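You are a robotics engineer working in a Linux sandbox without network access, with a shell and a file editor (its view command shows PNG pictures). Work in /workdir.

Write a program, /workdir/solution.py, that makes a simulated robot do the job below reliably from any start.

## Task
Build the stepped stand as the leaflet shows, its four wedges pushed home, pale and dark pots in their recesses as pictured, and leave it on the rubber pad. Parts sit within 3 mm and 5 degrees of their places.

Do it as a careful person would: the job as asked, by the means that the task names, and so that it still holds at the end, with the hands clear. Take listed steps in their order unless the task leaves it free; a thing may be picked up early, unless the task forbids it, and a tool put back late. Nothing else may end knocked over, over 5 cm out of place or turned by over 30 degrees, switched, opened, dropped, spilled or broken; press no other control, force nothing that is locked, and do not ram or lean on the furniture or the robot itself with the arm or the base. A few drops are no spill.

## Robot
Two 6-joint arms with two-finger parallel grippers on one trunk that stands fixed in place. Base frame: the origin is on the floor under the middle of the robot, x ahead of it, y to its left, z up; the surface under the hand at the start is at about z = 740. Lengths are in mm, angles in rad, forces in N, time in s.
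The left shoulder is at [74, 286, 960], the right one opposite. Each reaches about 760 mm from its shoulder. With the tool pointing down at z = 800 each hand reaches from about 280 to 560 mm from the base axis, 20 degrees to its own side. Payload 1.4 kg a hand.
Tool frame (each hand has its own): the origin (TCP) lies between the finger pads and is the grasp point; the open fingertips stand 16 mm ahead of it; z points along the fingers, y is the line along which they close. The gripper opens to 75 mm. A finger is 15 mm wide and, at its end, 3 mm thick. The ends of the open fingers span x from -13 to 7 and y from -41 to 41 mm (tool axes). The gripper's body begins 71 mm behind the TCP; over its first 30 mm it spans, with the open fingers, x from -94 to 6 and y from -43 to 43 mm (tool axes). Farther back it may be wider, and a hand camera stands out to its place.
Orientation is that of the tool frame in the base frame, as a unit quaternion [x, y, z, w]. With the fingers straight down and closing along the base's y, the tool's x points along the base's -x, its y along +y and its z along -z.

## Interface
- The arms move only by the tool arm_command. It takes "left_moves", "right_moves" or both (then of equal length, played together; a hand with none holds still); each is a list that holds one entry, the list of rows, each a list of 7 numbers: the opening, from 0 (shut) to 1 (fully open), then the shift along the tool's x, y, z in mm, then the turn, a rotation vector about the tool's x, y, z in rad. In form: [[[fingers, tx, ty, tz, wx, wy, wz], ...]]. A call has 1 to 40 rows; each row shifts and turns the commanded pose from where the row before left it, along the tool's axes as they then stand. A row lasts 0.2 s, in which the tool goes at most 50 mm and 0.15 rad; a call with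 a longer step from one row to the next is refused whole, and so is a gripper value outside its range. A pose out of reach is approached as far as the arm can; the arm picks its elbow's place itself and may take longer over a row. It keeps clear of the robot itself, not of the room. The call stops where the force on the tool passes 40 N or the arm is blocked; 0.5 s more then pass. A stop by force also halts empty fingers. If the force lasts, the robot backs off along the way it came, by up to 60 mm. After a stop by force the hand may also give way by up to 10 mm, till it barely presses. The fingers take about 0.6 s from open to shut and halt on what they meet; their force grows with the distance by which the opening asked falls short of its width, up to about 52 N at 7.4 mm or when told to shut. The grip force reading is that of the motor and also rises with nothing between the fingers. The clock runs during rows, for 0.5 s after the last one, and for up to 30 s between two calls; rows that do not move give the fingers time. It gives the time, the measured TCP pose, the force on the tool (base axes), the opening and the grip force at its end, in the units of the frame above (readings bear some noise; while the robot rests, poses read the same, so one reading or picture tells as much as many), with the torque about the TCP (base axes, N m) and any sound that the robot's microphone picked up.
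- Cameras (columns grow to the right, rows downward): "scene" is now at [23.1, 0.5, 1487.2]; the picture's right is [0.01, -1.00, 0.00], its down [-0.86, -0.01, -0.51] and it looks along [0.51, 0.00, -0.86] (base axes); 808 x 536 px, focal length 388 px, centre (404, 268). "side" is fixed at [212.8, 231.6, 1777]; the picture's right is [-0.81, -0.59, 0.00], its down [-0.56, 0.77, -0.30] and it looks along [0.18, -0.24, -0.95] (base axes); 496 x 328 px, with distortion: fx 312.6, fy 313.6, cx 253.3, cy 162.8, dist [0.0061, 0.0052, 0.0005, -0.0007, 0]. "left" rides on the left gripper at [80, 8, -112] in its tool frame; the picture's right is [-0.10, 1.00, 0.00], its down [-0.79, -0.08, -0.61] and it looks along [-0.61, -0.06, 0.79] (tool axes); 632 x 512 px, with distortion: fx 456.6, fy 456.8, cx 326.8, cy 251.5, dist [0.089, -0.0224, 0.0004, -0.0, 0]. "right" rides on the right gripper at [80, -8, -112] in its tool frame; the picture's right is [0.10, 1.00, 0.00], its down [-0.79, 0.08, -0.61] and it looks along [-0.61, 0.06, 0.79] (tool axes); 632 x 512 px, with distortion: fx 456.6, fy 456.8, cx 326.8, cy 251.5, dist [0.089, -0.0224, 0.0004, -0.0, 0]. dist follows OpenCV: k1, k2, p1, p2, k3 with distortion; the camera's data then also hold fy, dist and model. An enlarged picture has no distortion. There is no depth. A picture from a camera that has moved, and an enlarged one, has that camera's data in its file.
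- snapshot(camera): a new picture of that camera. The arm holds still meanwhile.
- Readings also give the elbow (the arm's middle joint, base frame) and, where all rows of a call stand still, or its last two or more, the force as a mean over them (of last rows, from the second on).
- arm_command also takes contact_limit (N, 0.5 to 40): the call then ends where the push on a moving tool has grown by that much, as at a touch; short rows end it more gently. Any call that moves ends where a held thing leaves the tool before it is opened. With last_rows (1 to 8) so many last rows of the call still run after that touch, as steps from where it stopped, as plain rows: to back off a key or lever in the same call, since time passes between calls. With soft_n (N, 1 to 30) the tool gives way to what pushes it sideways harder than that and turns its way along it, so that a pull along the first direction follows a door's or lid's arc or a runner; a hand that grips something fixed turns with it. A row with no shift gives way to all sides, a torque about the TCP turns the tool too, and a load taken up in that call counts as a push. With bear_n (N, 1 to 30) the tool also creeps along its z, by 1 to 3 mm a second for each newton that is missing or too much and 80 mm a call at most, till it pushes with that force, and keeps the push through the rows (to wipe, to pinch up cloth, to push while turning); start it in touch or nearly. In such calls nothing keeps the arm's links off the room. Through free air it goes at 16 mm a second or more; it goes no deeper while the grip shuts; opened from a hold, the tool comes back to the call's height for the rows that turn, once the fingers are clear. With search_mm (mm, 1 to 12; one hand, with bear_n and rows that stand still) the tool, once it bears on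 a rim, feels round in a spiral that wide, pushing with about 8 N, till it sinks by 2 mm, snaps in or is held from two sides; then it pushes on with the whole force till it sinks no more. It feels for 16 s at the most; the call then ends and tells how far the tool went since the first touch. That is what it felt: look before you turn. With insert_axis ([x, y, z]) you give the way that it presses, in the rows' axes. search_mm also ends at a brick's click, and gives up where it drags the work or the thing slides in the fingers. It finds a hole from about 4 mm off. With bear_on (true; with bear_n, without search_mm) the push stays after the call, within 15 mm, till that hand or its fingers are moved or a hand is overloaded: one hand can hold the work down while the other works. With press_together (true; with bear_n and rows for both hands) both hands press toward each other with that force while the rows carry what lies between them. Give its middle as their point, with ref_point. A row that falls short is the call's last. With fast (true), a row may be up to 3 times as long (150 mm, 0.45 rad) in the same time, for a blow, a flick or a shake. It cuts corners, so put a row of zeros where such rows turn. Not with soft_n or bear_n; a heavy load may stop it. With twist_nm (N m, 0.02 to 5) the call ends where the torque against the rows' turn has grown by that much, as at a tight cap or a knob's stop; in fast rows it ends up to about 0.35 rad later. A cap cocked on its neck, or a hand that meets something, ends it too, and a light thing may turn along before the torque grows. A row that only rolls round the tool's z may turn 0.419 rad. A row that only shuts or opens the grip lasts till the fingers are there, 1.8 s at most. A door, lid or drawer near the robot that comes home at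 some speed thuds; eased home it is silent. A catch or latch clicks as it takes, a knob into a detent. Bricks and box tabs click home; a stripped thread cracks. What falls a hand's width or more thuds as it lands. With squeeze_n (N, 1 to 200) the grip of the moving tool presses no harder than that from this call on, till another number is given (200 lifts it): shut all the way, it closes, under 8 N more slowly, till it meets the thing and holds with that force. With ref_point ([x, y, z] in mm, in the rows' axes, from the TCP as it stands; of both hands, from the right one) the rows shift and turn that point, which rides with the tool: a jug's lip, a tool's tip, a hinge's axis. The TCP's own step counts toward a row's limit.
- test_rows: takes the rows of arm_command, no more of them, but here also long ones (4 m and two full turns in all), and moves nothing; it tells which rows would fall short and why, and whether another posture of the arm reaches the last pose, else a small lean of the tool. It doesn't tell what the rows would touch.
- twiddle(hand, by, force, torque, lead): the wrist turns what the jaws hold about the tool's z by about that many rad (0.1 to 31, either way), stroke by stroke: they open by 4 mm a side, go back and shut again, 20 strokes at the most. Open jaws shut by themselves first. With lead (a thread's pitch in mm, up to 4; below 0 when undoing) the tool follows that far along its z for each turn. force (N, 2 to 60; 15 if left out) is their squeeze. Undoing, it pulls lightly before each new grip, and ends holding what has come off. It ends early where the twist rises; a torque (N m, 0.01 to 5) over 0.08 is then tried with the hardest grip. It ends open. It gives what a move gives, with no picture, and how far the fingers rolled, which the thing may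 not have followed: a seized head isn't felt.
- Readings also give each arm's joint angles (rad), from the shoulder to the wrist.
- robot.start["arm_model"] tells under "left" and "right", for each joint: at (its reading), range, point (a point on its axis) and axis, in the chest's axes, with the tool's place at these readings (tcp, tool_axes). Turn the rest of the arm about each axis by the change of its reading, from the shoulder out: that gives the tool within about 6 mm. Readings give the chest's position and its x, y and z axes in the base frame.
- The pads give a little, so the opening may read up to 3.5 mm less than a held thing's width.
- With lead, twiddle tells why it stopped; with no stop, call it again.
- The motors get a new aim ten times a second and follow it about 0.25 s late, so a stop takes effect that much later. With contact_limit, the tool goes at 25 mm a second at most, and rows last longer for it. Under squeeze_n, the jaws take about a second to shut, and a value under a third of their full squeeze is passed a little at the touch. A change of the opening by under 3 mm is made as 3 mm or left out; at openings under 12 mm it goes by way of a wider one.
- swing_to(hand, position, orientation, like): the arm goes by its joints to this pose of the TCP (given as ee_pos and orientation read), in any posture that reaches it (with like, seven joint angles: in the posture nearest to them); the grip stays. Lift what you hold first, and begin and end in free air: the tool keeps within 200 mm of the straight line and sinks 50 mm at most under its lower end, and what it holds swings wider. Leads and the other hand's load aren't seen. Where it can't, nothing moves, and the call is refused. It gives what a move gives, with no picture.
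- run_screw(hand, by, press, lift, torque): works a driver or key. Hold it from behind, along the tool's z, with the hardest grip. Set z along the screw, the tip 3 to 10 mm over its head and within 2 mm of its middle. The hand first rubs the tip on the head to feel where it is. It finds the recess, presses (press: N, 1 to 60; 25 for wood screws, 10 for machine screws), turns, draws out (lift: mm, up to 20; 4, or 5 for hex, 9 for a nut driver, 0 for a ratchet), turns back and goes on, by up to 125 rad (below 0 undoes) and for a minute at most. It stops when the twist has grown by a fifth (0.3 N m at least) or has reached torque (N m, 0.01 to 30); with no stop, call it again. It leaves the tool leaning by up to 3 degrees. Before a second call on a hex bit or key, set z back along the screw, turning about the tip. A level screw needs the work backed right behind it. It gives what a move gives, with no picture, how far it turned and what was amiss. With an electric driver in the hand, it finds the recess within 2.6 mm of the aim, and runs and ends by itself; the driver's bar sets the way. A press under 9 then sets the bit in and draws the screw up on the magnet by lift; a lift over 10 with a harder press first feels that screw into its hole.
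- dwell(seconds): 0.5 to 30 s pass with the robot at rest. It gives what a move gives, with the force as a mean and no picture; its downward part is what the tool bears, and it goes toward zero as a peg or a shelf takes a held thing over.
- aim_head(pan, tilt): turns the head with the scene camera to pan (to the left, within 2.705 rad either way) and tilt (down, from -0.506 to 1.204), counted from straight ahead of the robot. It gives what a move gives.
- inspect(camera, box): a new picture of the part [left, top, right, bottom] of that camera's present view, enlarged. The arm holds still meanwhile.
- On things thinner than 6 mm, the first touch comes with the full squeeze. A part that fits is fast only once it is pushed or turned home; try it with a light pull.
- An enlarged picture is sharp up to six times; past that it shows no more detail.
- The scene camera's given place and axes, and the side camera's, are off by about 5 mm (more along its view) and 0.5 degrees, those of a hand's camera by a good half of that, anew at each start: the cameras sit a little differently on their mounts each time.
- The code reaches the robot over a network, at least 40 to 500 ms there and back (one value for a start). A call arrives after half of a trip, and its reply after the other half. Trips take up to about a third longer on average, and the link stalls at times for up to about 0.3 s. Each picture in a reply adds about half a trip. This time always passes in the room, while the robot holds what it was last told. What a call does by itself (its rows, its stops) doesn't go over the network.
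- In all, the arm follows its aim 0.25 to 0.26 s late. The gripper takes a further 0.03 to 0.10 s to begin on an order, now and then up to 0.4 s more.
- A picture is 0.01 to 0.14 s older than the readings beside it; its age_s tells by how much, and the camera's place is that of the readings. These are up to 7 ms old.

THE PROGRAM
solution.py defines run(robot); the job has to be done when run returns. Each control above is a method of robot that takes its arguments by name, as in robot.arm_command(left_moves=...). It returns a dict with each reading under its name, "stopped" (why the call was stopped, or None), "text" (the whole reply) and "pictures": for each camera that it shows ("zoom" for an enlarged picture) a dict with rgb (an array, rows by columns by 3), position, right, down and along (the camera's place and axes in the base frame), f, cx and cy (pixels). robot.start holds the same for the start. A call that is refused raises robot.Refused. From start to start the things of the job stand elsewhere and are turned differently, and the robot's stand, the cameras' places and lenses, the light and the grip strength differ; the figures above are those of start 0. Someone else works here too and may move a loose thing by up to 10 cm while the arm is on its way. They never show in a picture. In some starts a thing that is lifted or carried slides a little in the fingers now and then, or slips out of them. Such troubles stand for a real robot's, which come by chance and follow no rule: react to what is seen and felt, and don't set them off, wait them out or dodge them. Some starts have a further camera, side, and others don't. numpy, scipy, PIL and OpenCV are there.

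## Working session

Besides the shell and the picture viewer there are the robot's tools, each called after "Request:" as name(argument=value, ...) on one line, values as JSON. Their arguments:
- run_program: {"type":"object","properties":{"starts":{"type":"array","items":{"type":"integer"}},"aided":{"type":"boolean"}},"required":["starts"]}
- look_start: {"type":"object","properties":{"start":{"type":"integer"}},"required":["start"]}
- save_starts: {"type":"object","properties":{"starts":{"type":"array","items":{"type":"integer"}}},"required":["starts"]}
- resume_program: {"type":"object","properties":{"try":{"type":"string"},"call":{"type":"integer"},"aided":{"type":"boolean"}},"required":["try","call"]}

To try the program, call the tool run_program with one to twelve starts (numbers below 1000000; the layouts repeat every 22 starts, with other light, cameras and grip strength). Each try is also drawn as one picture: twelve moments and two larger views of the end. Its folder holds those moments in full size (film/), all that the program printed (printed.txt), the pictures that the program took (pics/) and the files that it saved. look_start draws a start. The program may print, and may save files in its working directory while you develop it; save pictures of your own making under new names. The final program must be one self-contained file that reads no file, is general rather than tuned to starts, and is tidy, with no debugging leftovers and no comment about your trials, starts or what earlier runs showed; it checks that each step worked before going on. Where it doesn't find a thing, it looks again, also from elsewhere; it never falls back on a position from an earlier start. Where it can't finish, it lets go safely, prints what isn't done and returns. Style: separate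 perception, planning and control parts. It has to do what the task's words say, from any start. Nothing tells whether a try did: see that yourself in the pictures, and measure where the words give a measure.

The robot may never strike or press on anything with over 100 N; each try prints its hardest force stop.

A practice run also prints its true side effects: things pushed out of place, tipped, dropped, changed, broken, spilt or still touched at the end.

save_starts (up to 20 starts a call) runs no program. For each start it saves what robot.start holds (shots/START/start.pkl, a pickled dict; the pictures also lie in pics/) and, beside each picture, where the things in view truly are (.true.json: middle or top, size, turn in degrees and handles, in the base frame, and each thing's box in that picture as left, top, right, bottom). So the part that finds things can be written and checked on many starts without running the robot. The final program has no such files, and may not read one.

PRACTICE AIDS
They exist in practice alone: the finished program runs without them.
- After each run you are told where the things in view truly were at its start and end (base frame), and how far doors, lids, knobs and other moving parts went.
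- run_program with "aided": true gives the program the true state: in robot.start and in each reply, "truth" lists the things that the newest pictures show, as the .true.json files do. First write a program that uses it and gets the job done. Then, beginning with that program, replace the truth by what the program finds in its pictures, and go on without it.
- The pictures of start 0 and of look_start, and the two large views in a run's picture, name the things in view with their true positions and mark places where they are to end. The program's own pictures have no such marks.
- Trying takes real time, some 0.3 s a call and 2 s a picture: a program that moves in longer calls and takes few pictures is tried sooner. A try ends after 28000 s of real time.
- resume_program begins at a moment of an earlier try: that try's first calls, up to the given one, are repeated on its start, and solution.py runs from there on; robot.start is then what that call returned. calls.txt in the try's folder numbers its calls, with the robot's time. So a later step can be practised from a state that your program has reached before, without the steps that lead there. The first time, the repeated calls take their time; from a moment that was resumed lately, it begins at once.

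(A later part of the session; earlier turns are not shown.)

```bash
cd /workdir && sed -n 381,725p src/j_job.py
```

```text
        later = [place(-20, 0), place(TENON, 0)]
        self.review(STRETCHER)
        part = self.fetch(arm, self.loose(STRETCHER), stretcher_grasps(), later)
        hands.carry(arm, lambda: place(-20, 4), measure)
        joint = Joint(place, 16, Z, (1.1, 2.4), tip, -board.T[:3, 1], push=(3, 3), enough=2)
        hands.insert(arm, joint, measure)
        for beyond in (3, 7, 12):
            arm.glide([hands.tool_for(arm, place(TENON + beyond, 0.3))], 0.15)
            measure()
            self.note("home", joint.depth(part), arm.force)
            if joint.depth(part) > TENON - 1.5:
                break
        arm.glide([hands.tool_for(arm, place(TENON + 2, 0, DROOP))], 0.15)
        measure()
        self.note("lowered", apply(inv(board.T), part.at(tip)), arm.force)
        hands.let_go(arm)
        self.used.append(part)

    def second_board(self):
        if self.right.held is self.boards[0]:
            self.hands.let_go(self.right)
        self.hands.park(self.left)
        self.stand_board(self.right, self.boards[1], self.stand.T @ pose(Y * (TENON_END + 15)))
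        self.hands.let_go(self.right)
        self.frame = [*self.boards, *sorted(self.world.of(STRETCHER), key=lambda b: b.T[0, 3])]

    def measure_tenons(self, arm, loose=0.15):
        """Finds the stretchers that hang in the first board; loose is how far they may have been raised, in degrees."""
        first, second, *stretchers = self.frame
        first.doubt, first.surprise = hinged(spread((0.3, 0.3, 0.1), (0.3, 0.05, 0.2)), -6 * Y), spread(1.5, 1)
        for part in stretchers:
            part.doubt = hinged(spread((0.2, 0.4, 0.05), (loose, 0.05, 0.2)), -Y * BOARD_Y)
            part.surprise = hinged(spread((0.6, 2, 0.1), (2 * loose, 0.1, 1.2)), -Y * BOARD_Y)
        free = [first, *stretchers] + [second] * (arm.held is second)
        if not self.eyes.look(arm, free, stretchers, corners_of(stretchers + [second])):
            raise Trouble("the stretchers can't be made out")

    def tenon_ends(self):
        return np.array([part.at((0, TENON_END, -6)) for part in self.frame[2:]])

    def raise_tenons(self):
        """Tilts the first board back until the stretchers' free ends are higher than the second board's mortises."""
        hands, arm, (first, _, *stretchers) = self.hands, self.right, self.frame
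        for part, x in zip(stretchers, MORTISE_X):
            part.parent, part.local = first, in_mortise(x, TENON, 0, DROOP)
        upright, tilt = standing(first.T), 5.0
        for _ in range(6):
            T = turned(upright, upright[:3, 0] * math.radians(tilt), apply(upright, -6 * Y))
            arm.glide([hands.tool_for(arm, shifted(T, -4 * Z))], 0.15)
            self.measure_tenons(arm)
            short = PAD_Z + 31 - self.tenon_ends()[:, 2].mean()
            self.note("tilt", tilt, P6(first.T), short, *[P6(p.local) for p in stretchers], TRUE("stretcher"))
            if short < 1.5:
                return
            tilt += min(4.5, short / 3.3)
        raise Trouble("the stretchers' ends don't rise")

    def thread_on(self):
        """The second board leans back, reaches under the tenons' ends with its mortises' lower edges, scoops them up
        and straightens over them."""
        hands, arm, second = self.hands, self.left, self.boards[1]
        edges = np.array([(x, -6, MORTISE_Z - 7) for x in MORTISE_X])
        edge = edges.mean(0)

        def level():
            ends = self.tenon_ends()
            along = unit((ends[1] - ends[0]) * (1, 1, 0))
            return pose(ends.mean(0), np.array([along, np.cross(Z, along), Z]).T)

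        def place(depth, up, lean, frame=None):
            return (level() if frame is None else frame) @ pose((0, -depth, up), rot(X * -math.radians(lean))) @ pose(-edge)

        def depths():
            return -apply(inv(level()), second.at(edges))[:, 1]

        self.hold(self.right, self.boards[0])
        self.hold(arm, second, [self.stand.T @ pose(Y * BOARD_Y), second.T @ pose(Z * 6, rot(X * -math.radians(SCOOP)))])
        self.raise_tenons()
        arm.bear()
        arm.glide([shifted(arm.tool.T, Z * 8)], 0.3)
        for reach in (1.9, 1.9, 1.2, 2.6, 1.9, 1.2, 2.6):
            hands.bring(arm, place(-5, -3.5, SCOOP), edge, 2.0)
            self.measure_tenons(arm)
            for _ in range(5):
                hands.bring(arm, place(reach, -3.5, SCOOP), edge, 0.7)
                self.measure_tenons(arm)
                miss = apply(inv(place(reach, -3.5, SCOOP)), second.at(edge)) - edge
                self.note("reach", depths(), miss)
                if np.abs(depths() - reach).max() < 0.8 and np.abs(miss).max() < 1.6:
                    break
            frame = level()
            arm.glide([hands.tool_for(arm, place(*stage, frame)) for stage in
                       ((reach, 3.5, SCOOP), (5, 3.5, SCOOP / 2), (10, 2.5, 0), (16, 1.5, -1))], 0.1)
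            self.measure_tenons(arm, 0.5)
            self.note("scooped", depths(), arm.force, TRUE("stretcher"), TRUE("board"))
            if depths().min() > 8:
                return
            arm.glide([hands.tool_for(arm, place(-6, 1.5, 0, frame))], 0.15)
            for part, x in zip(self.frame[2:], MORTISE_X):
                part.local = in_mortise(x, TENON, 0, DROOP)
        raise Trouble("the second board does not go onto the tenons")

    def close_frame(self):
        hands, left, right = self.hands, self.left, self.right
        first, second, *stretchers = self.frame
        left.glide([shifted(left.tool.T, -10 * first.T[:3, 1])], 0.15)
        upright = standing(first.T)
        right.glide([hands.tool_for(right, shifted(upright, -4 * Z))], 0.15)
        for part, x in zip(stretchers, MORTISE_X):
            part.local = in_mortise(x, TENON, 0, -0.5)
        for beyond in (3, 7, 11, 15, 19):
            left.glide([hands.tool_for(left, upright @ pose((0, 2 * BOARD_Y - beyond, 1.5)))], 0.15)
            self.measure_tenons(left, 0.5)
            spans = apply(inv(first.T) @ second.T, [(x, 0, MORTISE_Z) for x in MORTISE_X])[:, 1]
            self.note("spans", beyond, spans, P6(inv(first.T) @ second.T), left.force)
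            if beyond > 7 and spans.max() < 2 * BOARD_Y + 0.7:
                break
        if spans.max() > 2 * BOARD_Y + 3:
            raise Trouble("the frame does not close")
        middle = between(first.T, second.T, 0.5)
        hands.let_go(left)
        hands.let_go(right)
        hands.park(left)
        hands.park(right)
        self.stand.T = standing(middle)
        places = [-Y * BOARD_Y, Y * BOARD_Y] + [(x, 0, MORTISE_Z - 1) for x in MORTISE_X]
        for part, place in zip(self.frame, places):
            part.parent, part.local = self.stand, pose(place)
        self.watch(2.0)
        self.watch(0.5)

    def slacken(self, amount=0.3):
        """Allows for the stand having been nudged, and for the play of its joints."""
        plays = [spread((1, 1, 0.01), (0.01, 0.01, 0.5))] + [spread((0.3, 1, 0.1), (0.5, 0.02, 0.5))] * 2 \
            + [spread((0.4, 1, 0.1), (0.02, 1, 0.3))] * 2
        for body, play in zip([self.stand, *self.frame], plays):
            body.doubt, body.surprise = amount ** 2 * play, 9 * play
        return [self.stand, *self.frame]

    def watch(self, amount=1.0):
        free = self.slacken(amount)
        fit = self.eyes.fit([self.eyes.scene_view(corners_of(self.frame))], self.frame, free)
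        fit.keep()
        for part in free:
            self.note(part.name, P6(part.local), fit.support(part))

    # -- the wedges

    def find_wedges(self):
        eyes, world = self.eyes, self.world
        low, high = self.around((-170, -450), (380, -120))
        self.review(POT)

        def search(views):
            for holder in eyes.search(views, low, high, "wedge holder", WEDGE_HOLDER, pose(Z * TABLE_Z), range(-12, 13, 2)):
                wedges = [Body("wedge", WEDGE, holder.T @ pose((0, y, 5)), doubt=spread((1, 0.5, 0.05), 1))
                          for y in (51, 17, -17, -51)]
                fit = eyes.fit(views, [holder, *wedges], wedges)
                if sum(eyes.confirms(fit, wedge) for wedge in wedges) >= 2:
                    fit.keep()
                    world.fixtures.append(holder)
                    world.parts += wedges
                    return True

        if not self.seek(low, high, search):
            raise Trouble("the wedges are not to be seen")

    def wedge_joint(self, side, index):
        """A wedge starts close to the board and goes on along the slot's outer end, clear of the mortise's floor."""
        stretcher = self.frame[2 + index]

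        def path(depth):
            tilt = np.interp(depth, (3, 8, 13, 17), (4.7, 4.0, 4.0, WEDGE_TAPER))
            out = SLOT_END - 6 - max(depth, 0) * math.tan(math.radians(tilt + WEDGE_TAPER)) - np.interp(depth, (3, 8), (2.2, 0))
            R = rot(X * -side * math.radians(tilt)) @ np.array([-side * Y, side * X, Z]).T
            return stretcher.T @ pose((0, side * out, 6 - depth), R)

        return Joint(path, WEDGE_HOME, stretcher.T[:3, 0], (0.7, 2.2), push=(9, 13), aside=side * stretcher.T[:3, 1],
                     enough=1.8)

    def wedge(self, side, index):
        hands, joint, stretcher = self.hands, self.wedge_joint(side, index), self.frame[2 + index]
        arm = self.left if side > 0 else self.right
        self.review(POT)

        def hover():
            return shifted(joint.path(-14), 5 * joint.aside)

        def measure():
            hands.measure(arm, self.slacken(), apply(joint.path(0), 2 * WEDGE.corners))

        part = max(self.loose(WEDGE), key=lambda b: (bool(b.parent), b.T[1, 3]))
        if part.parent is self.stand:
            hands.take(arm, part, arm.grasp, spread(1, 1))
            push = hands.seat
        else:
            face = apply(inv(stretcher.T), self.boards[side > 0].at((MORTISE_X[index], side * 6, MORTISE_Z + 7)))[1]
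            home = shifted(joint.path(WEDGE_HOME), max(0, abs(face) - BOARD_Y - 6) * joint.aside)
            self.fetch(arm, [part], blind_wedge_grasps() if (side, index) == (-1, 1) else wedge_grasps(), [hover(), home],
                       self.world.of(WEDGE_HOLDER) + [stretcher], spread((1, 1, 0.1), 1.5))
            hands.carry(arm, hover, measure)
            push = hands.insert
        try:
            push(arm, joint, measure)
        except Trouble:
            if joint.depth(part) < joint.entered:    # once the slot holds the wedge, drawing it out would lift the frame
                raise
        self.leave(arm, joint, part.T, Z * 25 + Y * side * 10)
        hands.park(arm)

    # -- shelves, sign and pots

    def bridge(self, x, z):
        """The pose midway between the same point of both boards."""
        ends = [board.at((x, 0, z)) for board in self.boards]
        across = unit(ends[1] - ends[0])
        ahead = unit(np.cross(across, Z))
        return pose(np.mean(ends, 0), np.array([ahead, across, np.cross(ahead, across)]).T)

    def leave(self, arm, joint, T=None, way=Z * HOVER):
        """Lets a part go, at home or at the given pose, and makes sure that it sits in its joint."""
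        part = arm.held
        self.hands.let_go(arm, self.stand, way)
        part.T = joint.path(joint.home) if T is None else T
        part.doubt, part.surprise = spread(1, 0.7), spread(3, 4)
        seen = self.eyes.look(arm, [part, *self.slacken()[:1]], [], corners_of([part]), [part], 0.25)
        self.note("left", part.name, seen, joint.depth(part), P6(inv(joint.path(joint.home)) @ part.T), TRUE(part.name))
        if not seen and self.eyes.misses(self.eyes.scene_view(corners_of([part])), part, 0.3):
            part.attach(None)
            raise Lost(part)
        if not joint.seats(part):
            raise Trouble("the %s does not sit in its place" % part.name)
        self.used.append(part)

    def shelf(self, level):
        hands, arm = self.hands, self.left
        self.review(SHELF)
        joint = Joint(lambda depth: self.bridge(STEP_X[level], STEP_Z[level] + 10 - depth), 10, self.stand.T[:3, 1], (0.9, 3.0),
                      rock=(3.5, 0.8))

        def hover():
            return joint.path(-10) @ pose(-6 * X)

        def measure():
            hands.measure(arm, self.slacken()[:3], corners_of([arm.held]))

        self.fetch(arm, self.loose(SHELF), shelf_grasps(), [hover(), joint.path(10)])
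        hands.carry(arm, hover, measure)
        hands.insert(arm, joint, measure)
        self.leave(arm, joint)

    def sign(self):
        hands, part = self.hands, self.world.of(SIGN)[0]

        def path(depth):
            return self.bridge(POST_X, SLOT_Z - depth)

        def measure():
            hands.measure(arm, self.slacken()[:3], corners_of([part]))

        self.make_way()
        later = [path(-34), path(NOTCH_DEPTH)]
        left = self.left.held or not self.right.held and hands.choose(self.left, part, sign_grasps(1), later)
        arm = self.left if left else self.right
        self.fetch(arm, [part], sign_grasps(arm.sign), later, doubt=spread((1, 3, 0.1), (0.1, 2, 0.5)))
        hands.carry(arm, lambda: path(-34), measure)
        hands.insert(arm, Joint(lambda depth: path(depth - 22), 16, self.stand.T[:3, 0], (1.5, 4), push=(0, 0), enough=4), measure)
        joint = Joint(path, NOTCH_DEPTH, self.stand.T[:3, 1], (1.0, 3), rock=(3, 0), enough=2)
        hands.insert(arm, joint, measure)
        self.leave(arm, joint)
        hands.park(arm)

    def sort_pots(self):
        self.review(POT)
        pots = self.world.of(POT)
        view = self.eyes.scene_view(corners_of(pots))
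        pots.sort(key=lambda part: self.eyes.shade(view, part))
        self.note("shades", *[self.eyes.shade(view, part) for part in pots])
        self.pale = pots[3:]

    def pot(self, level, side):
        hands, arm = self.hands, self.right
        shelf = sorted(self.world.of(SHELF), key=lambda b: b.T[2, 3])[level]
        joint = Joint(lambda depth: shelf.T @ pose((0, side * RECESS_Y, 10 - depth)), 4.5, self.stand.T[:3, 1], (1.6, 2.4),
                      push=(0, 1), rock=(2.5, 2.5), enough=0.8)
        later = [joint.path(-10), joint.path(joint.home)]

        def measure():
            hands.measure(arm, self.slacken()[:1])

        self.make_way()
        self.review(POT)
        self.fetch(arm, [b for b in self.loose(POT) if (b in self.pale) == (PALE_SIDE[level] == side)], pot_grasps(), later)
        hands.carry(arm, lambda: joint.path(-12) @ pose(-4 * X), measure)
        hands.insert(arm, joint, measure)
        self.leave(arm, joint)

    def inspect(self):
        """Looks the finished stand over."""
        self.make_way()
        self.watch()
        view = self.eyes.scene_view(corners_of(self.frame + self.used))
        amiss = [part.name for part in self.used if self.eyes.misses(view, part, 0.3)]
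        if amiss:
            raise Trouble("not to be seen in place: " + ", ".join(amiss))

    def note(self, *values):
        pass

    # -- the whole

    def steps(self):
        """The steps in the leaflet's order, each after the name of what it does."""
        return [("finding the kit", step) for step in (self.start_up, self.survey, self.warm_up)] \
            + [("the first board", self.first_board)] \
            + [("the stretchers", self.stretcher, x) for x in MORTISE_X[::-1]] \
            + [("the second board", step) for step in (self.second_board, self.thread_on, self.close_frame)] \
            + [("the wedges", self.find_wedges)] \
            + [("the wedges", self.wedge, side, index) for index in (0, 1) for side in (-1, 1)] \
            + [("the shelves", self.shelf, level) for level in range(3)] \
            + [("the sign", self.sign), ("the pots", self.sort_pots)] \
            + [("the pots", self.pot, level, side) for level in range(3) for side in (1, -1)] \
            + [("the last check", self.inspect)]

    def give_up(self, reason, undone):
        print("Stopped: %s. Not done: %s." % (reason, ", ".join(dict.fromkeys(undone))))
        for arm in self.rig.arms:
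            with contextlib.suppress(Trouble):
                if arm.held:
                    self.hands.lay_aside(arm)
                if self.world.pad:
                    self.hands.park(arm)

    def run(self, first=0):
        steps = self.steps()
        for self.done, (_, *step) in list(enumerate(steps))[first:]:
            try:
                self.attempt(*step)
            except Trouble as trouble:
                return self.give_up(trouble, [name for name, *_ in steps[self.done:]])
        print("The stand is built.")


def run(robot):
    Job(robot).run()
```

```bash
cd /workdir && cat src/h_arm.py src/c_shapes.py
```

```text
# ---------------------------------------------------------------- control

class Lost(Trouble):
    """A part is not where it was, on the table or in a hand."""

    def __init__(self, part):
        super().__init__("the %s went astray" % part.name)
        self.part = part


class Rig:
    """The link to the robot; every reply brings both arms up to date."""

    def __init__(self, robot):
        self.robot = robot
        self.arms = self.left, self.right = Arm(self, "left"), Arm(self, "right")

    def call(self, name, **arguments):
        try:
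            reply = getattr(self.robot, name)(**arguments)
        except self.robot.Refused as refusal:
            raise Trouble(str(refusal))
        for arm in self.arms:
            arm.take_in(reply)
        return reply

    def picture(self, camera, box=None):
        reply = self.robot.snapshot(camera=camera) if box is None else self.robot.inspect(camera=camera, box=box)
        return next(iter(reply["pictures"].values()))


class Arm:
    """One arm. Poses given to it and told by it are true poses in the room, not readings."""

    STROKE = 75.0
    STIFFNESS = np.array([80.0, 80, 80, 10, 10, 10]) * 1000

    def __init__(self, rig, side):
        start = rig.robot.start
        self.rig, self.side, self.sign = rig, side, 1 if side == "left" else -1
        self.kin = Kinematics(start["arm_model"][side], np.array(start["chest position"]))
        self.calibration = Calibration(self.kin, self.kin.inverse(hand_pose((400, 150 * self.sign, 820), X)))
        self.tool = Body("hand", palm_shape(self.sign), np.eye(4))
        self.tool.surprise = spread(3.5, 0.6)
        self.fingers = [Body("finger", shape, np.eye(4), self.tool) for shape in FINGERS]
        self.link_solids = link_solids(self.kin)
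        self.links = [Body("link", shape, T) for shape, T in self.link_solids]
        self.held = self.grasp = self.grip_width = self.source = self.effort = self.load = None
        self.take_in(start)
        self.camera = Body("camera", None, inv(self.read) @ camera_pose(start["pictures"][side]), self.tool,
                           spread((3, 3, 5), 0.35))
        self.aim, self.order = self.read, min(self.opening, self.STROKE)
        self.lead, self.sense, self.friction = np.zeros(6), np.zeros(6), np.array([2.5, 3.5, 2, 2.5, 3, 3.5]) / 1000

    def take_in(self, reply):
        self.angles = reply[self.side + "_joint angles"]
        self.q = np.array(self.angles)[[0, 1, 3, 4, 5, 6]]
        told = pose(reply[self.side + "_ee_pos"], Rotation.from_quat(reply[self.side + "_orientation"]).as_matrix())
        self.read = between(told, self.kin.forward(self.q), 0.5)
        self.opening = reply[self.side + "_opening"]
        self.force = np.array(reply[self.side + "_ft_force"])
        self.calibration.follow(self.q, self.read)
        self.refresh()

    def refresh(self):
        self.tool.T = self.calibration.true_pose()
        for finger, (_, T) in zip(self.fingers, finger_poses(self.opening)):
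            finger.local = T
        for link, frame, (_, T) in zip(self.links, self.kin.frames(self.q)[1:], self.link_solids):
            link.T = frame @ T

    def bodies(self):
        return [self.tool] + self.fingers + self.links

    def posture(self, T):
        return self.calibration.posture_for(T)

    def slack(self, T):
        return self.kin.slack(self.posture(T))

    def solids(self, T, opening):
        """The shapes of the hand and the links, their poses and their berths, if the tool were at this pose."""
        frames = self.kin.frames(self.posture(T))[1:]
        return [(shape, T @ local, 0) for shape, local in finger_poses(opening)] + [(self.tool.shape, T, 4)] \
            + [(shape, frame @ local, 6) for frame, (shape, local) in zip(frames, self.link_solids)]

    def _send(self, aims, **options):
        """Plays rows through the given aims."""
        rows = []
        for aim in aims:
            d, w = gap(self.aim, aim)
            n = 1 + int(max(np.linalg.norm(d) / 48, np.linalg.norm(w) / 0.145))
            for i in range(n):
                step = inv(between(self.aim, aim, i / n)) @ between(self.aim, aim, (i + 1) / n)
                rows.append([self.order / self.STROKE, *map(float, step[:3, 3]), *map(float, rotvec(step))])
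            self.aim = aim
        for i in range(0, len(rows), 40):
            reply = self.rig.call("arm_command", **{self.side + "_moves": [rows[i:i + 40]]}, **options)
            stopped = reply["stopped"] or "out of reach" in reply["text"] and "out of reach"
            if stopped:
                self.aim, self.lead = self.read, np.zeros(6)
                if not reply["stopped"]:
                    self._aim_at_rest()
                break
        for arm in self.rig.arms:
            if arm.held and (arm.opening < arm.grip_width - 3 or arm is self and "left the tool" in reply["text"]):
                raise Lost(arm.held)
        return stopped

    def _aim_at_rest(self):
        """Sets the motors' aim, which is not known after rows that fell short, to where the tool is."""
        self.rig.call("swing_to", hand=self.side, position=self.aim[:3, 3].tolist(), like=list(self.angles),
                      orientation=Rotation.from_matrix(self.aim[:3, :3]).as_quat().tolist())

    def play(self, poses, efforts=None):
        """Sends the tool through poses, one to a row, and each with its own effort if these are given; tells why it was
        stopped, if it was."""
        postures = [self.posture(T) for T in poses]
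        if any(q is None for q in postures):
            raise Trouble("a place is out of reach")
        aims = []
        for before, q, self.effort in zip([self.q] + postures, postures, efforts or [self.effort] * len(poses)):
            self.sense = np.clip(self.sense + (q - before) / 0.003, -1, 1)
            aims.append(self.kin.forward(q + self.lead + self.friction * self.sense + self._strain(q)))
        return self._send(aims)

    def _strain(self, q):
        """How far the soft joints must be asked beyond a posture to bear the load and to exert the effort there, each
        a force and the point of the tool at which it acts."""
        wrench = np.zeros(6)
        for force, point in filter(None, (self.load, self.effort)):
            wrench += np.r_[force, np.cross(self.kin.forward(q)[:3, :3] @ point, force)]
        return self.kin.jacobian(q).T @ wrench / self.STIFFNESS

    def bear(self):
        """Takes the held part's weight."""
        weight, centre = self.held.shape.heft
        self.load = weight * Z, apply(self.held.local, centre)

    def glide(self, waypoints, pace=1.0):
        """Goes along straight lines through the waypoints, gently at their ends."""
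        poses, A = [], self.tool.T
        for B in waypoints:
            d, w = gap(A, B)
            n = math.ceil(max(np.linalg.norm(d) / 26, np.linalg.norm(w) / 0.085) / pace + 0.6)
            poses += [between(A, B, 0.5 - 0.5 * math.cos(math.pi * i / n)) for i in range(1, n + 1)]
            A = B
        stopped = self.play(poses + [A] * 2)
        if stopped:
            raise Trouble("the %s arm was stopped: %s" % (self.side, stopped))

    def swing(self, T):
        """Goes to a pose with all joints turning evenly, so that none comes to its end on the way."""
        turn = self.posture(T) - self.q
        shares = 0.5 - 0.5 * np.cos(np.linspace(0, math.pi, 5 + int(np.abs(turn).max() / 0.06)))
        self.play([self.kin.forward(self.q + s * turn) for s in shares[1:]] + [T] * 2)

    def correct(self, T):
        """Learns from how the tool has missed the pose that it was sent to."""
        weights = np.array([1, 1, 1, 120, 120, 120])
        miss = np.linalg.lstsq(self.kin.jacobian(self.q) * weights[:, None], np.concatenate(gap(self.tool.T, T)) * weights,
                               rcond=0.02)[0]
        self.lead = self.lead + 0.6 * miss * min(1, 0.04 / np.abs(miss).max())
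        self.lead *= min(1, 0.05 / np.abs(self.lead).max())

    def settle(self, T, within=0.8, point=(0, 0, 0), tries=3):
        """Works off what friction and load leave between the tool, at a point of it, and a pose; never by force."""
        for _ in range(tries):
            miss = apply(T, point) - self.tool.at(point)
            if np.linalg.norm(miss) < within and np.linalg.norm(gap(self.tool.T, T)[1]) < 0.012 * within:
                return
            if np.linalg.norm(miss) > 6 and self.force @ unit(miss) < -10:
                self.relax()
                raise Trouble("the %s arm has met something" % self.side)
            self.correct(T)
            self.play([T] * 3)

    def move(self, T, within=0.8, point=(0, 0, 0), pace=0.5):
        self.glide([T], pace)
        self.settle(T, within, point)

    def retreat(self, way):
        """Shifts the tool, drawing it back along its fingers instead as far as the reach demands."""
        T = self.tool.T
        poses = [shifted(T, (1 - share) * way - share * np.linalg.norm(way) * T[:3, 2]) for share in (0, 0.25, 0.5, 0.75, 1)]
        self.glide([next((T for T in poses if self.slack(T) > 0.08), max(poses, key=self.slack))], 0.5)

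    def sink(self, height):
        """Goes down by so much, or until it touches."""
        self._send([shifted(self.aim, -Z * height)], contact_limit=6)

    def set_fingers(self, width):
        self.order = float(np.clip(width, 0, self.STROKE))
        self._send([self.aim])

    def relax(self):
        """Lets the tool stop pressing on anything."""
        self.sense, self.lead, self.effort, self.load = np.zeros(6), 0.5 * self.lead, None, None
        self.play([self.tool.T] * 2)


# ---------------------------------------------------------------- the kit and the robot as solids

FACES = np.array([(0, 3, 2, 1), (4, 5, 6, 7), (0, 1, 5, 4), (1, 2, 6, 5), (2, 3, 7, 6), (3, 0, 4, 7)])
RIDGES = [(i, (i + 1) % 4) for i in range(4)] + [(4 + i, 4 + (i + 1) % 4) for i in range(4)] \
    + [(i, i + 4) for i in range(4)]
RED_WOOD, WOOD, GREY, DARK, GREEN, DEEP_GREEN = 2, 1, 0, -0.01, -1, -2


def prism(quad, axis, low, high):
    """A four-cornered outline drawn out along an axis."""
    return np.array([np.insert(np.asarray(c, float), axis, level) for level in (low, high) for c in quad])


def block(x, y, z):
    return prism([(x[0], y[0]), (x[1], y[0]), (x[1], y[1]), (x[0], y[1])], 2, *z)


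def loft(*levels):
    """Solids between rectangles (x range, y range, z) stacked along z."""
    rings = [block(x, y, (z, z))[:4] for x, y, z in levels]
    return [np.vstack(pair) for pair in zip(rings, rings[1:])]


def mirrored(solids, axis):
    flip = np.where(np.arange(3) == axis, -1.0, 1.0)
    return list(solids) + [s * flip for s in solids]


def planes_of(solids):
    quads = solids[:, FACES]
    normals = np.cross(quads[:, :, 2] - quads[:, :, 0], quads[:, :, 3] - quads[:, :, 1])
    normals /= np.linalg.norm(normals, axis=-1, keepdims=True)
    middles = quads.mean(2)
    normals *= np.sign(((middles - solids.mean(1)[:, None]) * normals).sum(-1))[..., None]
    return normals, (normals * middles).sum(-1)


class Shape:
    """A union of convex six-sided solids."""

    def __init__(self, solids, tint=WOOD, spacing=4.0, hull=None, folds=1):
        self.solids = np.array(solids, float)
        self.symmetries = [pose(R=rot(Z * 2 * math.pi * k / folds)) for k in range(folds)]
        self.normals, self.offsets = planes_of(self.solids)
        self.tint, self.spacing = tint, spacing
        corners = self.solids.reshape(-1, 3)
        self.low, self.high = corners.min(0), corners.max(0)
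        self.middle = (self.low + self.high) / 2
        self.corners = block(*zip(self.low, self.high))
        self.hull = hull or self

    def heft(self):
        """The weight in N, if it is of light wood, and where that acts."""
        volumes = np.array([ConvexHull(solid).volume for solid in self.solids])
        return 5e-6 * volumes.sum(), volumes @ self.solids.mean(1) / volumes.sum()

    def distance(self, points):
        """A lower bound of the distance from the shape; below 0 inside."""
        heights = points @ self.normals.reshape(-1, 3).T - self.offsets.ravel()
        return heights.reshape(len(points), -1, 6).max(2).min(1)

    def pierce(self, origin, rays):
        """How far along each ray it first meets the shape, and the normal there."""
        slope = (rays @ self.normals.reshape(-1, 3).T).reshape(len(rays), -1, 6)
        slope = np.where(np.abs(slope) < 1e-9, 1e-9, slope)
        t = (self.offsets - self.normals @ origin) / slope
        entries = np.where(slope < 0, t, -np.inf)
        entry, leave = entries.max(2), np.where(slope > 0, t, np.inf).min(2)
        entry = np.where((entry <= leave) & (entry > 0), entry, np.inf)
        rows, solid = np.arange(len(rays)), entry.argmin(1)
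        return entry[rows, solid], self.normals[solid, entries[rows, solid].argmax(1)]

    def _ridge_points(self, spacing, ends):
        points, tangents = [], []
        for solid in self.solids:
            for i, j in RIDGES:
                run = solid[j] - solid[i]
                n = max(1, round(np.linalg.norm(run) / spacing))
                s = np.linspace(0, 1, n + 1) if ends else (np.arange(n) + 0.5) / n
                points.append(solid[i] + s[:, None] * run)
                tangents.append(np.tile(unit(run), (len(s), 1)))
        return np.vstack(points), np.vstack(tangents)

    def edges(self):
        """Points on the creases of the surface, with the creases' directions."""
        points, tangents = self._ridge_points(self.spacing, ends=False)
        u = np.cross(tangents, (0.37, 0.59, 0.72))
        u /= np.linalg.norm(u, axis=1, keepdims=True)
        v = np.cross(tangents, u)
        inside = np.mean([self.distance(points + 0.1 * (math.cos(a) * u + math.sin(a) * v)) < 1e-6
                          for a in np.linspace(0, 2 * math.pi, 24, endpoint=False)], axis=0)
        crease = np.flatnonzero((np.abs(inside - 0.5) > 0.1) & (inside < 0.9))
        _, first = np.unique(np.round(points[crease], 1), axis=0, return_index=True)
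        return points[crease[first]], tangents[crease[first]]

    def outline(self):
        """Points along all ridges, for clearance tests."""
        points, _ = self._ridge_points(9.0, ends=True)
        _, first = np.unique(np.round(points / 3), axis=0, return_index=True)
        return points[first]


TABLE_Z, PAD_Z = 740.0, 744.0
BOARD_Y = 86.0
STEP_X, STEP_Z = (-74.5, -12.5, 49.5), (58.0, 90.0, 122.0)
MORTISE_X, MORTISE_Z = (-64.5, 59.5), 28.0
POST_X, SLOT_Z = 93.0, 183.0
TENON_END, TENON, DROOP = 124.0, 44.0, 5.7
RECESS_Y, RECESS_Z = 40.0, 6.0
NOTCH_DEPTH = 10.0
PALE_SIDE = (1, -1, 1)
WEDGE_TAPER, WEDGE_HOME, SLOT_END = 5.7, 18.5, 107.7


def board_shape():
    def slab(x, z):
        return block(x, (-6, 6), z)

    a, b = MORTISE_X
    low, high = MORTISE_Z - 7, MORTISE_Z + 7.3
    solids = [slab((-105.5, 105.5), (0, low)), slab((-105.5, 105.5), (high, STEP_Z[0]))]
    solids += [slab(x, (low, high)) for x in ((-105.5, a - 10.8), (a + 10.8, b - 10.8), (b + 10.8, 105.5))]
    solids += [slab((STEP_X[i] - 31, 105.5), STEP_Z[i - 1:i + 1]) for i in (1, 2)]
    for x, z in zip(STEP_X, STEP_Z):
        solids += loft(*(((x - half, x + half), (-6, 6), z + up) for half, up in ((10, 0), (10, 8), (8, 10))))
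    solids += [slab((80.5, 105.5), (STEP_Z[2], SLOT_Z))]
    prong = loft(*(((half, 12.5), (-6, 6), z) for half, z in ((3.8, SLOT_Z), (3.8, 202), (5.2, 205))))
    solids += [s + (POST_X, 0, 0) for s in mirrored(prong, 0)]
    return Shape(solids)


def stretcher_shape():
    z = (-6, 6)
    end = [block((-10, 10), (80, 91), z), block((-10, 10), (SLOT_END, 121), z),
           prism([(-10, 121), (10, 121), (7, TENON_END), (-7, TENON_END)], 2, *z)]
    end += mirrored([block((4.2, 10), (91, SLOT_END), z)], 0)
    return Shape([block((-16, 16), (-80, 80), z)] + mirrored(end, 1), spacing=3.0, folds=2)


def shelf_shape():
    x, z = (-29, 29), (0, 10)
    half = [block(x, (60, BOARD_Y - 6.8), z), block(x, (BOARD_Y + 6.8, 108), z), block((-20, 20), (20, 60), (0, RECESS_Z))]
    half += mirrored([block((20, 29), (20, 60), z), block((10.8, 29), (BOARD_Y - 6.8, BOARD_Y + 6.8), z)], 0)
    return Shape([block(x, (-20, 20), z)] + mirrored(half, 1), folds=2)


def sign_shape():
    x, z = (-3, 3), (0, NOTCH_DEPTH)
    return Shape([block(x, (-108, 108), (NOTCH_DEPTH, 45.3)), block(x, (7 - BOARD_Y, BOARD_Y - 7), z)]
                 + mirrored([block(x, (BOARD_Y + 7, 108), z)], 1), DEEP_GREEN)


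def pot_shape():
    def half(z):
        return 18 + 6 * z / 55

    def panel(low, high):
        """A piece of one wall between two levels (y range, z)."""
        return loft(*(((half(z) - 4, half(z)), y, z) for y, z in (low, high)))

    rim = 50.0
    wall = panel(((-half(0), half(0)), 0), ((-half(rim), half(rim)), rim))
    wall += mirrored(panel(((half(rim) - 10, half(rim)), rim), ((half(55) - 4, half(55)), 55)), 1)
    solids = [s @ rot(Z * k * math.pi / 2).T for k in range(4) for s in wall]
    solids.append(block((-17, 17), (-17, 17), (0, 4)))
    return Shape(solids, spacing=3.0, hull=Shape(loft(*(((-half(z), half(z)),) * 2 + (z,) for z in (0, 55)))), folds=4)


BOARD, STRETCHER, SHELF, SIGN, POT = board_shape(), stretcher_shape(), shelf_shape(), sign_shape(), pot_shape()
WEDGE = Shape(loft(((-6, 6), (-3.5, 3.5), 0), ((-10, 10), (-3.5, 3.5), 40)), RED_WOOD, 1.5, folds=2)
LOOSE = STRETCHER, SHELF, POT
PAD = Shape([block((-125, 125), (-135, 135), (-4, 0))], GREY, spacing=5.0)
TABLE = Shape([block((-170, 520), (-450, 1200), (-40, -4))], GREEN)
RACK = Shape([block((-80, 80.5), y, (0, z)) for y, z in (((-44, 44), 5), ((-44, -32.8), 20), ((-19.2, 19.2), 20), ((32.8, 44), 20))])
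WEDGE_HOLDER = Shape([block((-18, 18), (-66, 66), (0, 18))])
SIGN_RIB = Shape([block((-16, -3.8), (-50, 50), (0, 16.7))])
SIGN_HOLDER = Shape([block((-16, 16), (-50, 50), (0, 5))] + mirrored(SIGN_RIB.solids, 0))
LEAFLET = Shape([prism([(0, 0), (3, 0), (146, 268), (143, 268)], 1, -210, 210)], GREY, spacing=8.0)


def finger_shape(side):
    levels = ((-7.2, 2.4, 16), (-9.9, 3.2, 13), (-18.2, 4.8, 4), (-24.5, 6.3, -6), (-31.3, 10, -18), (-47.3, 19.4, -40),
              (-97, 30, -59), (-97, 30, -70))
    shape = Shape(np.array(loft(*(((back, 5), (0.48, outer), z) for back, outer, z in levels))) * (1, side, 1), DARK, 1.0)
    points, tangents = shape.edges
    shape.edges = points[points[:, 2] > -30], tangents[points[:, 2] > -30]
    return shape


def palm_shape(side):
    """The gripper's body with its motor and the camera on its stalk."""
    lens = block((-12, 12), (-12, 12), (-32, 2)) @ rot(Y * -0.655).T + (80, 8 * side, -112)
    return Shape([block((-97, 6), (-45, 45), (-92, -60)), block((-75, -13), (-31, 31), (-200, -92)),
                  block((-13, 80), (-14, 14), (-134, -118)), lens], GREY)


def link_solids(kinematics):
    """The upper arm, the forearm and the wrist link, each with its pose in the model's posture."""
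    joints = [*kinematics.points[1:4], apply(kinematics.home, kinematics.wrist_in_tool)]
    widths = (((-36, 36), (-36, 36), 42), ((-95, 36), (-40, 36), 39), ((-72, 36), (-72, 32), 36))
    solids = []
    for a, b, (near, far, half) in zip(joints, joints[1:], widths):
        side, along = kinematics.axes[1], unit(b - a)
        shape = Shape(loft((near, (-half, half), -36), (far, (2 - half, half - 2), np.linalg.norm(b - a) + 33)), GREY)
        solids.append((shape, pose(a, np.array([np.cross(side, along), side, along]).T)))
    return solids


FINGERS = finger_shape(1), finger_shape(-1)
```

```bash
cd /workdir && cat src/f_eyes.py src/g_plan.py src/e_find.py
```

```text
# ---------------------------------------------------------------- perception: the room as the cameras show it

class Trouble(Exception):
    """A step did not work out."""


ON_TABLE = spread((2.5, 2.5, 0.02), (0.02, 0.02, 2.0))
FIXED = spread(0.05, 0.01)


def camera_pose(picture):
    u, _, vt = np.linalg.svd(np.array([picture["right"], picture["down"], picture["along"]], float).T)
    return pose(picture["position"], u @ vt)


def corners_of(bodies):
    return np.vstack([b.at(b.shape.corners) for b in bodies])


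class World:
    """The bodies that have been seen, and the fences round what is only to be kept clear of."""

    def __init__(self):
        self.fixtures, self.parts, self.fences = [], [], []
        self.pad = None

    def things(self):
        return self.fixtures + self.parts

    def of(self, shape):
        return [b for b in self.things() if b.shape is shape]

    def set_pad(self, T):
        self.pad = Body("pad", PAD, T, doubt=FIXED)
        self.fixtures = [self.pad, Body("table", TABLE, np.eye(4), self.pad)]
        self.fences = [Body("fence", Shape([solid]), np.eye(4), self.pad) for solid in (
            block((-400, 520), (-480, -443), (-40, 700)), block((510, 550), (-450, 700), (-40, 700)),
            block((-170, 520), (395, 560), (-40, 40)), block((-170, 520), (550, 700), (-40, 220)))]
        self.fences.append(Body("trunk", Shape([block((-80, 150), (-405, 405), (600, 893))]), np.eye(4)))


class Eyes:
    """Takes pictures, finds the parts in them and keeps their poses up to date."""

    def __init__(self, rig, world):
        self.rig, self.world = rig, world
        self.head = self.wide = None
        self.absent = []

    def face(self, point):
        """Turns the head to a place on the table."""
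        self.rig.call("aim_head", pan=math.atan2(point[1], point[0]), tilt=1.04)
        picture = self.rig.picture("scene")
        self.head = Body("head", None, camera_pose(picture), doubt=spread((5, 5, 8), 0.5))
        self.wide = View(picture, self.head)

    def scene_view(self, points):
        """The scene camera's picture, enlarged round some points."""
        pixels = self.wide.project(points)[0]
        low, high = pixels.min(0) - 4, pixels.max(0) + 4
        half = max(((high - low) / self.wide.size).max(), 1 / 6) * self.wide.size / 2
        half = np.minimum(half, self.wide.size / 2)
        middle = np.clip((low + high) / 2, half, self.wide.size - half)
        return View(self.rig.picture("scene", [int(v) for v in (*(middle - half), *(middle + half))]), self.head)

    def hand_view(self, arm):
        return View(self.rig.picture(arm.side), arm.camera)

    def tiles(self, low, high):
        """Enlarged views that cover a rectangle of the table."""
        xs, ys = (np.linspace(a, b, 1 + math.ceil((b - a) / size)) for a, b, size in zip(low, high, (280, 400)))
        return [self.scene_view(block(x, y, (TABLE_Z, TABLE_Z + 60))) for x in zip(xs, xs[1:]) for y in zip(ys, ys[1:])]

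    def fit(self, views, seen, free):
        room = self.world.things() + [b for b in seen if b not in self.world.things() and b.shape.tint != DARK]
        fingers = [f for arm in self.rig.arms for f in arm.fingers]
        screens = [b for arm in self.rig.arms for b in arm.links + [arm.tool]]
        return Fit(views, seen, free, room + fingers, screens).solve()

    def wary_fit(self, views, seen, free):
        """A fit that takes the bodies to be undisturbed, unless one that doesn't explains the pictures clearly better."""
        doubts, fits = [b.doubt for b in free], []
        for share in (0.005, 1.0):
            for body, doubt in zip(free, doubts):
                body.doubt = doubt + share * body.surprise
            fits.append(self.fit(views, seen, free))
            fits[-1].undo()
        for body, doubt in zip(free, doubts):
            body.doubt = doubt
        calm, wide = (np.array([strength * (count >= 10) for count, strength in map(fit.support, [None, *free])]) for fit in fits)
        best = fits[int((wide - calm).max() > 0.12 and (wide - calm).sum() > 0.1)]
        best.redo()
        return best

    @staticmethod
    def confirms(fit, body, least=0.5, points=12):
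        count, strength = fit.support(body)
        return count >= points and strength >= least

    @staticmethod
    def refutes(fit, body, faintest, points=40):
        count, strength = fit.support(body)
        return count >= points and strength < faintest

    def search(self, views, low, high, name, shape, rest, turns, count=1, doubt=ON_TABLE, least=0.65):
        """Up to so many new bodies of one shape in a rectangle of the table."""
        found = []
        if count <= 0:
            return found
        apart = max(15, 0.6 * np.ptp(apply(rest, shape.corners), axis=0)[:2].min())
        for score, T in Overhead(views, low, high).candidates(shape, rest, np.radians(turns), count + 4, apart):
            body = Body(name, shape, T, doubt=doubt)
            if len(found) == count or score < 0.25:
                break
            if any(overlap(body, other) > 5 for other in self.world.parts + found):
                continue
            fit = self.fit(views, [body], [body])
            if self.confirms(fit, body, least, 25):
                fit.keep()
                found.append(body)
        return found

    def calibrate_head(self, views):
        """Sets the scene camera's pose by the pad and the parts that lie or stand about it."""
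        parts = self.world.parts
        for _ in range(2):
            self.head.doubt = spread((5, 5, 8), 0.5)
            for part in parts:
                part.doubt = ON_TABLE
            self.fit(views, [self.world.pad] + parts, [self.head] + parts).keep()

    def calibrate_hand(self, arm, pictures):
        """Sets a hand camera's pose by its own fingers, seen at several openings."""
        camera = Body("camera", None, arm.camera.local, doubt=arm.camera.doubt)
        for picture, opening in pictures:
            fingers = [Body("finger", shape, T) for shape, T in finger_poses(opening)]
            fit = Fit([View(picture, camera)], fingers, [camera], fingers).solve()
            if fit.support()[1] < 0.5:
                fit.undo()
            else:
                fit.keep()
                camera.doubt = 2 * camera.doubt
        arm.camera.local = camera.local

    def look(self, arm, free=(), need=None, scene=None, expect=(), faintest=0.45):
        """Measures the hand and some bodies against all that the hand's camera sees, and the scene camera round the
        given points. Tells whether the bodies needed were seen and the expected ones not missed; if not, nothing is
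        changed."""
        views = [self.hand_view(arm)] + ([] if scene is None else [self.scene_view(scene)])
        near = [b for b in self.world.things() if b.shape is not TABLE and b.shape is not LEAFLET
                and np.linalg.norm(b.at(b.shape.middle) - arm.tool.at(50 * Z)) < 310]
        arm.tool.doubt = arm.calibration.tool_doubt()
        fit = self.wary_fit(views, near, [arm.tool, *free])
        count, strength = fit.support(view=views[0])
        good = count >= 25 and strength >= min(0.5, faintest + 0.1) and not any(self.refutes(fit, b, faintest) for b in expect) \
            and all(self.confirms(fit, b) for b in (free if need is None else need))
        self.absent = [b for b in near if b.shape in LOOSE and not b.parent and self.refutes(fit, b, 0.2)]
        if good:
            fit.keep()
            seen = arm.tool.T
            arm.calibration.learn(seen, arm.tool.doubt)
        else:
            fit.undo()
        arm.refresh()
        return good

    def check(self, bodies, least=0.5):
        """Measures some bodies with the scene camera alone; tells whether they were there."""
        fit = self.wary_fit([self.scene_view(corners_of(bodies))], bodies, bodies)
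        good = all(self.confirms(fit, b, least, 25) for b in bodies)
        if good:
            fit.keep()
        else:
            fit.undo()
        return good

    def misses(self, view, body, faintest=0.5):
        """Whether a view has a clear sight of a body's place and doesn't show it there."""
        doubt, body.doubt = body.doubt, 0.5 * ON_TABLE
        fit = self.fit([view], [body], [body])
        fit.undo()
        body.doubt = doubt
        return self.refutes(fit, body, faintest, 25)

    def shade(self, view, body):
        """How light a body looks in a view."""
        inside = np.random.default_rng(0).uniform(0.8 * body.shape.low, 0.8 * body.shape.high, (300, 3))
        points, room = body.at(inside), self.world.things() + [b for arm in self.rig.arms for b in arm.bodies()]
        points = points[first_hits(view.camera.T[:3, 3], points, room)[1] == room.index(body)]
        return float(np.median(view.sample(view.tones, view.project(points)[0][None]).mean(-1)))


# ---------------------------------------------------------------- planning: clearance, grasps and routes

def hand_pose(point, front, lean=0.0, tip=0.0):
    """The tool at a point, its camera behind it as seen along the level direction front. Its fingers lean to the
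    front by lean and, across that, to the left by tip (degrees)."""
    front = unit(front)
    level = np.array([-front, np.cross(Z, front), -Z]).T
    return pose(point, rot(front * math.radians(tip)) @ level @ rot(Y * -math.radians(lean)))


def finger_poses(opening):
    return [(shape, pose(Y * side * opening / 2)) for shape, side in zip(FINGERS, (1, -1))]


def separation(a, b, b_in_a, enough):
    """The distance between two shapes, or enough if it is more."""
    for solid, points in ((a, apply(b_in_a, b.outline)), (b, apply(inv(b_in_a), a.outline))):
        points = points[((points > solid.low - enough) & (points < solid.high + enough)).all(1)]
        if len(points):
            enough = min(enough, solid.distance(points).min())
    return enough


def overlap(a, b):
    return -separation(a.shape.hull, b.shape.hull, inv(a.T) @ b.T, 0.0)


class Obstacles:
    """Some bodies, as they stand now, to keep clear of."""

    def __init__(self, bodies):
        self.solids = [(b.shape, inv(b.T)) for b in bodies]
        corners = np.array([b.at(b.shape.corners) for b in bodies]).reshape(-1, 8, 3)
        self.low, self.high = corners.min(1), corners.max(1)

    def clearance(self, solids, enough):
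        """The least distance from some solids (shape, pose, extra berth), or enough if it is more."""
        for shape, T, berth in solids:
            corners, reach = apply(T, shape.corners), enough + berth
            near = ((self.low < corners.max(0) + reach) & (self.high > corners.min(0) - reach)).all(1)
            for i in np.flatnonzero(near):
                other, back = self.solids[i]
                enough = separation(other, shape.hull, back @ T, enough + berth) - berth
                if enough <= 0:
                    return enough
        return enough


class Planner:
    """Judges poses of one arm, with what it holds, against all else in the room."""

    SLACK, ROOM = 0.04, 12.0

    def __init__(self, arm, world, others, ignore=(), opening=None):
        self.arm = arm
        self.opening = max(arm.opening, arm.order) if opening is None else opening
        self.load = [(b.shape, inv(arm.tool.T) @ b.T) for b in world.parts if arm.tool in b.chain() and b not in ignore]
        bodies = world.things() + world.fences + [b for other in others for b in other.bodies()]
        self.obstacles = Obstacles([b for b in bodies if b not in ignore and arm.tool not in b.chain()])

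    def clearance(self, T, enough):
        """How far the arm keeps from everything with the tool at this pose; below 0 if it can't be there."""
        if self.arm.slack(T) < self.SLACK:
            return -99.0
        solids = self.arm.solids(T, self.opening) + [(shape, T @ local, 0) for shape, local in self.load]
        return self.obstacles.clearance(solids, enough)

    def ease(self, poses):
        """From 0, if the tool can't take one of the poses, to 30, if all leave ample room and joint travel."""
        slack, room = min([0.25, *map(self.arm.slack, poses)]), 5.0
        for T in poses:
            room = self.clearance(T, room) if slack >= 0.06 and room > 0.5 else 0.0
        return 60 * slack + 3 * room if room > 0.5 else 0.0

    def _passable(self, A, B, margin):
        d, w = gap(A, B)
        n = 2 + int(np.linalg.norm(d) / 12 + np.linalg.norm(w) / 0.07)
        for s in sorted(np.arange(1, n) / n, key=lambda s: abs(s - 0.5)):
            T = between(A, B, s)
            if self.clearance(T, margin(T)) < margin(T) - 0.01:
                return False
        return True

    def _waypoints(self, A, B, count):
        rng = np.random.default_rng(count)
        points = [shifted(T, Z * up) for T in (A, B) for up in (25, 50, 90, 140, 200)]
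        qa, qb = self.arm.posture(A), self.arm.posture(B)
        for _ in range(count):
            s = np.clip(rng.uniform(-0.25, 1.25), 0, 1)
            R = rot(Y * -rng.uniform(0, 0.5) * (rng.random() < 0.3)) @ self.arm.kin.forward(qa + s * (qb - qa))[:3, :3]
            p = between(A, B, s)[:3, 3] + rng.normal(0, 0.3 * count ** 0.5 * 15, 3) * (1, 1, 0) + Z * rng.uniform(0, 240)
            points.append(pose(p, R))
        return points

    def clear_above(self, T, room=ROOM):
        """The nearest pose straight above that has the room, or as much of it as is to be had."""
        here = self.clearance(T, room)
        best, top = T, here
        for up in range(10, 130, 10):
            have = self.clearance(shifted(T, Z * up), room) if top < room - 0.04 * up else -99.0
            if have < min(here, 4) - 1.5:
                break
            if have - 0.04 * up > top + 1:
                best, top = shifted(T, Z * up), have - 0.04 * up
        return best

    def _over_the_parts(self, T):
        """The same pose or one above it at which hand and load would pass over any part that was left on the table."""
        lowest = apply(T, np.vstack([16 * Z, *(apply(local, shape.corners) for shape, local in self.load)]))[:, 2].min()
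        higher = shifted(T, Z * (TABLE_Z + 68 - lowest))
        return higher if lowest < TABLE_Z + 60 and self.clearance(higher, self.ROOM) >= self.clearance(T, self.ROOM) else T

    def route(self, B):
        """Waypoints of a short free way from where the tool is to a pose."""
        A = self.arm.tool.T
        if self.arm.slack(B) < 0:
            raise Trouble("a place is out of reach")
        start, end = self.clear_above(A), self.clear_above(B)
        if np.linalg.norm((B - A)[:2, 3]) > 60:
            start, end = self._over_the_parts(start), self._over_the_parts(end)
        return [start] * (start is not A) + self._search(start, end, self.ROOM) + [B] * (end is not B)

    def _search(self, A, B, room):
        ends = [(T[:3, 3], min(room, self.clearance(T, room)) - 1.5) for T in (A, B)]

        def margin(T):
            return min(room, *(have + 0.12 * np.linalg.norm(T[:3, 3] - p) for p, have in ends))

        if self._passable(A, B, margin):
            return [B]
        for count in (60, 250):
            nodes = [A, B] + [T for T in self._waypoints(A, B, count) if self.clearance(T, margin(T)) >= margin(T) - 0.01]
            places, turns = np.array([T[:3, 3] for T in nodes]), np.array([T[:3, :3].ravel() for T in nodes])
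            cost = 25 + cdist(places, places) + 50 * cdist(turns, turns)
            free = set()
            for _ in range(6 * count):
                distance, before = dijkstra(cost, indices=1, return_predecessors=True)
                if not np.isfinite(distance[0]):
                    break
                path = [0]
                while path[-1] != 1:
                    path.append(before[path[-1]])
                for i, j in zip(path, path[1:]):
                    if (i, j) not in free and not self._passable(nodes[i], nodes[j], margin):
                        cost[i, j] = cost[j, i] = np.inf
                        break
                    free.add((i, j))
                else:
                    return [nodes[i] for i in path[1:]]
        if room > 6:
            return self._search(A, B, room / 2)
        raise Trouble("no free way for the %s arm" % self.arm.side)


# ---------------------------------------------------------------- perception: searching the table for a shape

class Overhead:
    """The edges that some views show, laid onto level planes over a rectangle of the table."""

    STEP = 1.5

    def __init__(self, views, low, high):
        self.views, self.low = views, np.asarray(low, float)
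        xs, ys = (np.arange(a, b, self.STEP) for a, b in zip(low, high))
        self.cells = np.stack(np.meshgrid(xs, ys, indexing="ij"), -1)
        self.fields = {}

    def field(self, z):
        """Edge strength as a complex number whose angle is twice the direction across the edge."""
        if z not in self.fields:
            points = np.dstack([self.cells, np.full(self.cells.shape[:2], float(z))])
            field, finest = np.zeros(points.shape[:2], np.complex64), np.zeros(points.shape[:2])
            for view in self.views:
                pixels, depth = view.project(points)
                detail = np.where(view.shows(points, margin=8), view.focal[0] / np.maximum(depth, 1), 0)
                blur = max(0.3, 0.4 * self.STEP * detail.max())
                tones = view.sample(cv2.GaussianBlur(view.tones, (0, 0), blur), pixels)
                dx, dy = np.gradient(tones, axis=(0, 1))
                slope = dx + 1j * dy
                twice = slope.mean(2) ** 2 + 4 * (slope @ (1, -0.7, -0.3)) ** 2
                field = np.where(detail > finest, twice / (np.abs(twice) + 0.06 ** 2), field)
                finest = np.maximum(detail, finest)
            self.fields[z] = field.astype(np.complex64)
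        return self.fields[z]

    def candidates(self, shape, rest, turns, count, apart):
        """The likeliest poses of a shape that rests like this, over the given turns about the vertical."""
        points, tangents = shape.edges
        points, tangents = apply(rest, points), tangents @ rest[:3, :3].T
        eye = np.array([0, 0, 1e5])
        depth = first_hits(eye, points, [Body("", shape, rest)])[0]
        keep = (np.abs(tangents[:, 2]) < 0.3) & (depth > eye[2] - points[:, 2] - 1.5)
        keep = np.random.default_rng(0).permutation(np.flatnonzero(keep))[:160]
        points, weights = points[keep], tangents[keep, 1] ** 2 - tangents[keep, 0] ** 2
        levels = np.rint(points[:, 2] / 2).astype(int) * 2
        rim = int(np.linalg.norm(points[:, :2], axis=1).max() / self.STEP) + 2
        rows, columns = self.cells.shape[:2]
        best, best_turn = np.full((rows, columns), -1.0, np.float32), np.zeros((rows, columns))
        for turn in turns:
            offsets = np.rint((points @ rot(Z * turn).T)[:, :2] / self.STEP).astype(int) + rim
            score = np.zeros((rows, columns), np.float32)
            for z in np.unique(levels):
                along = np.pad((self.field(z) * np.complex64(np.exp(-2j * turn))).real, rim)
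                for (i, j), weight in zip(offsets[levels == z], weights[levels == z]):
                    (np.add if weight > 0 else np.subtract)(score, along[i:i + rows, j:j + columns], out=score)
            best_turn[score > best] = turn
            best = np.maximum(best, score)
        found = []
        for _ in range(count):
            at = np.unravel_index(best.argmax(), best.shape)
            found.append((float(best[at]) / len(points), pose((*self.cells[at], 0), rot(Z * best_turn[at])) @ rest))
            best[np.linalg.norm(self.cells - self.cells[at], axis=-1) < apart] = -1
        return found
```

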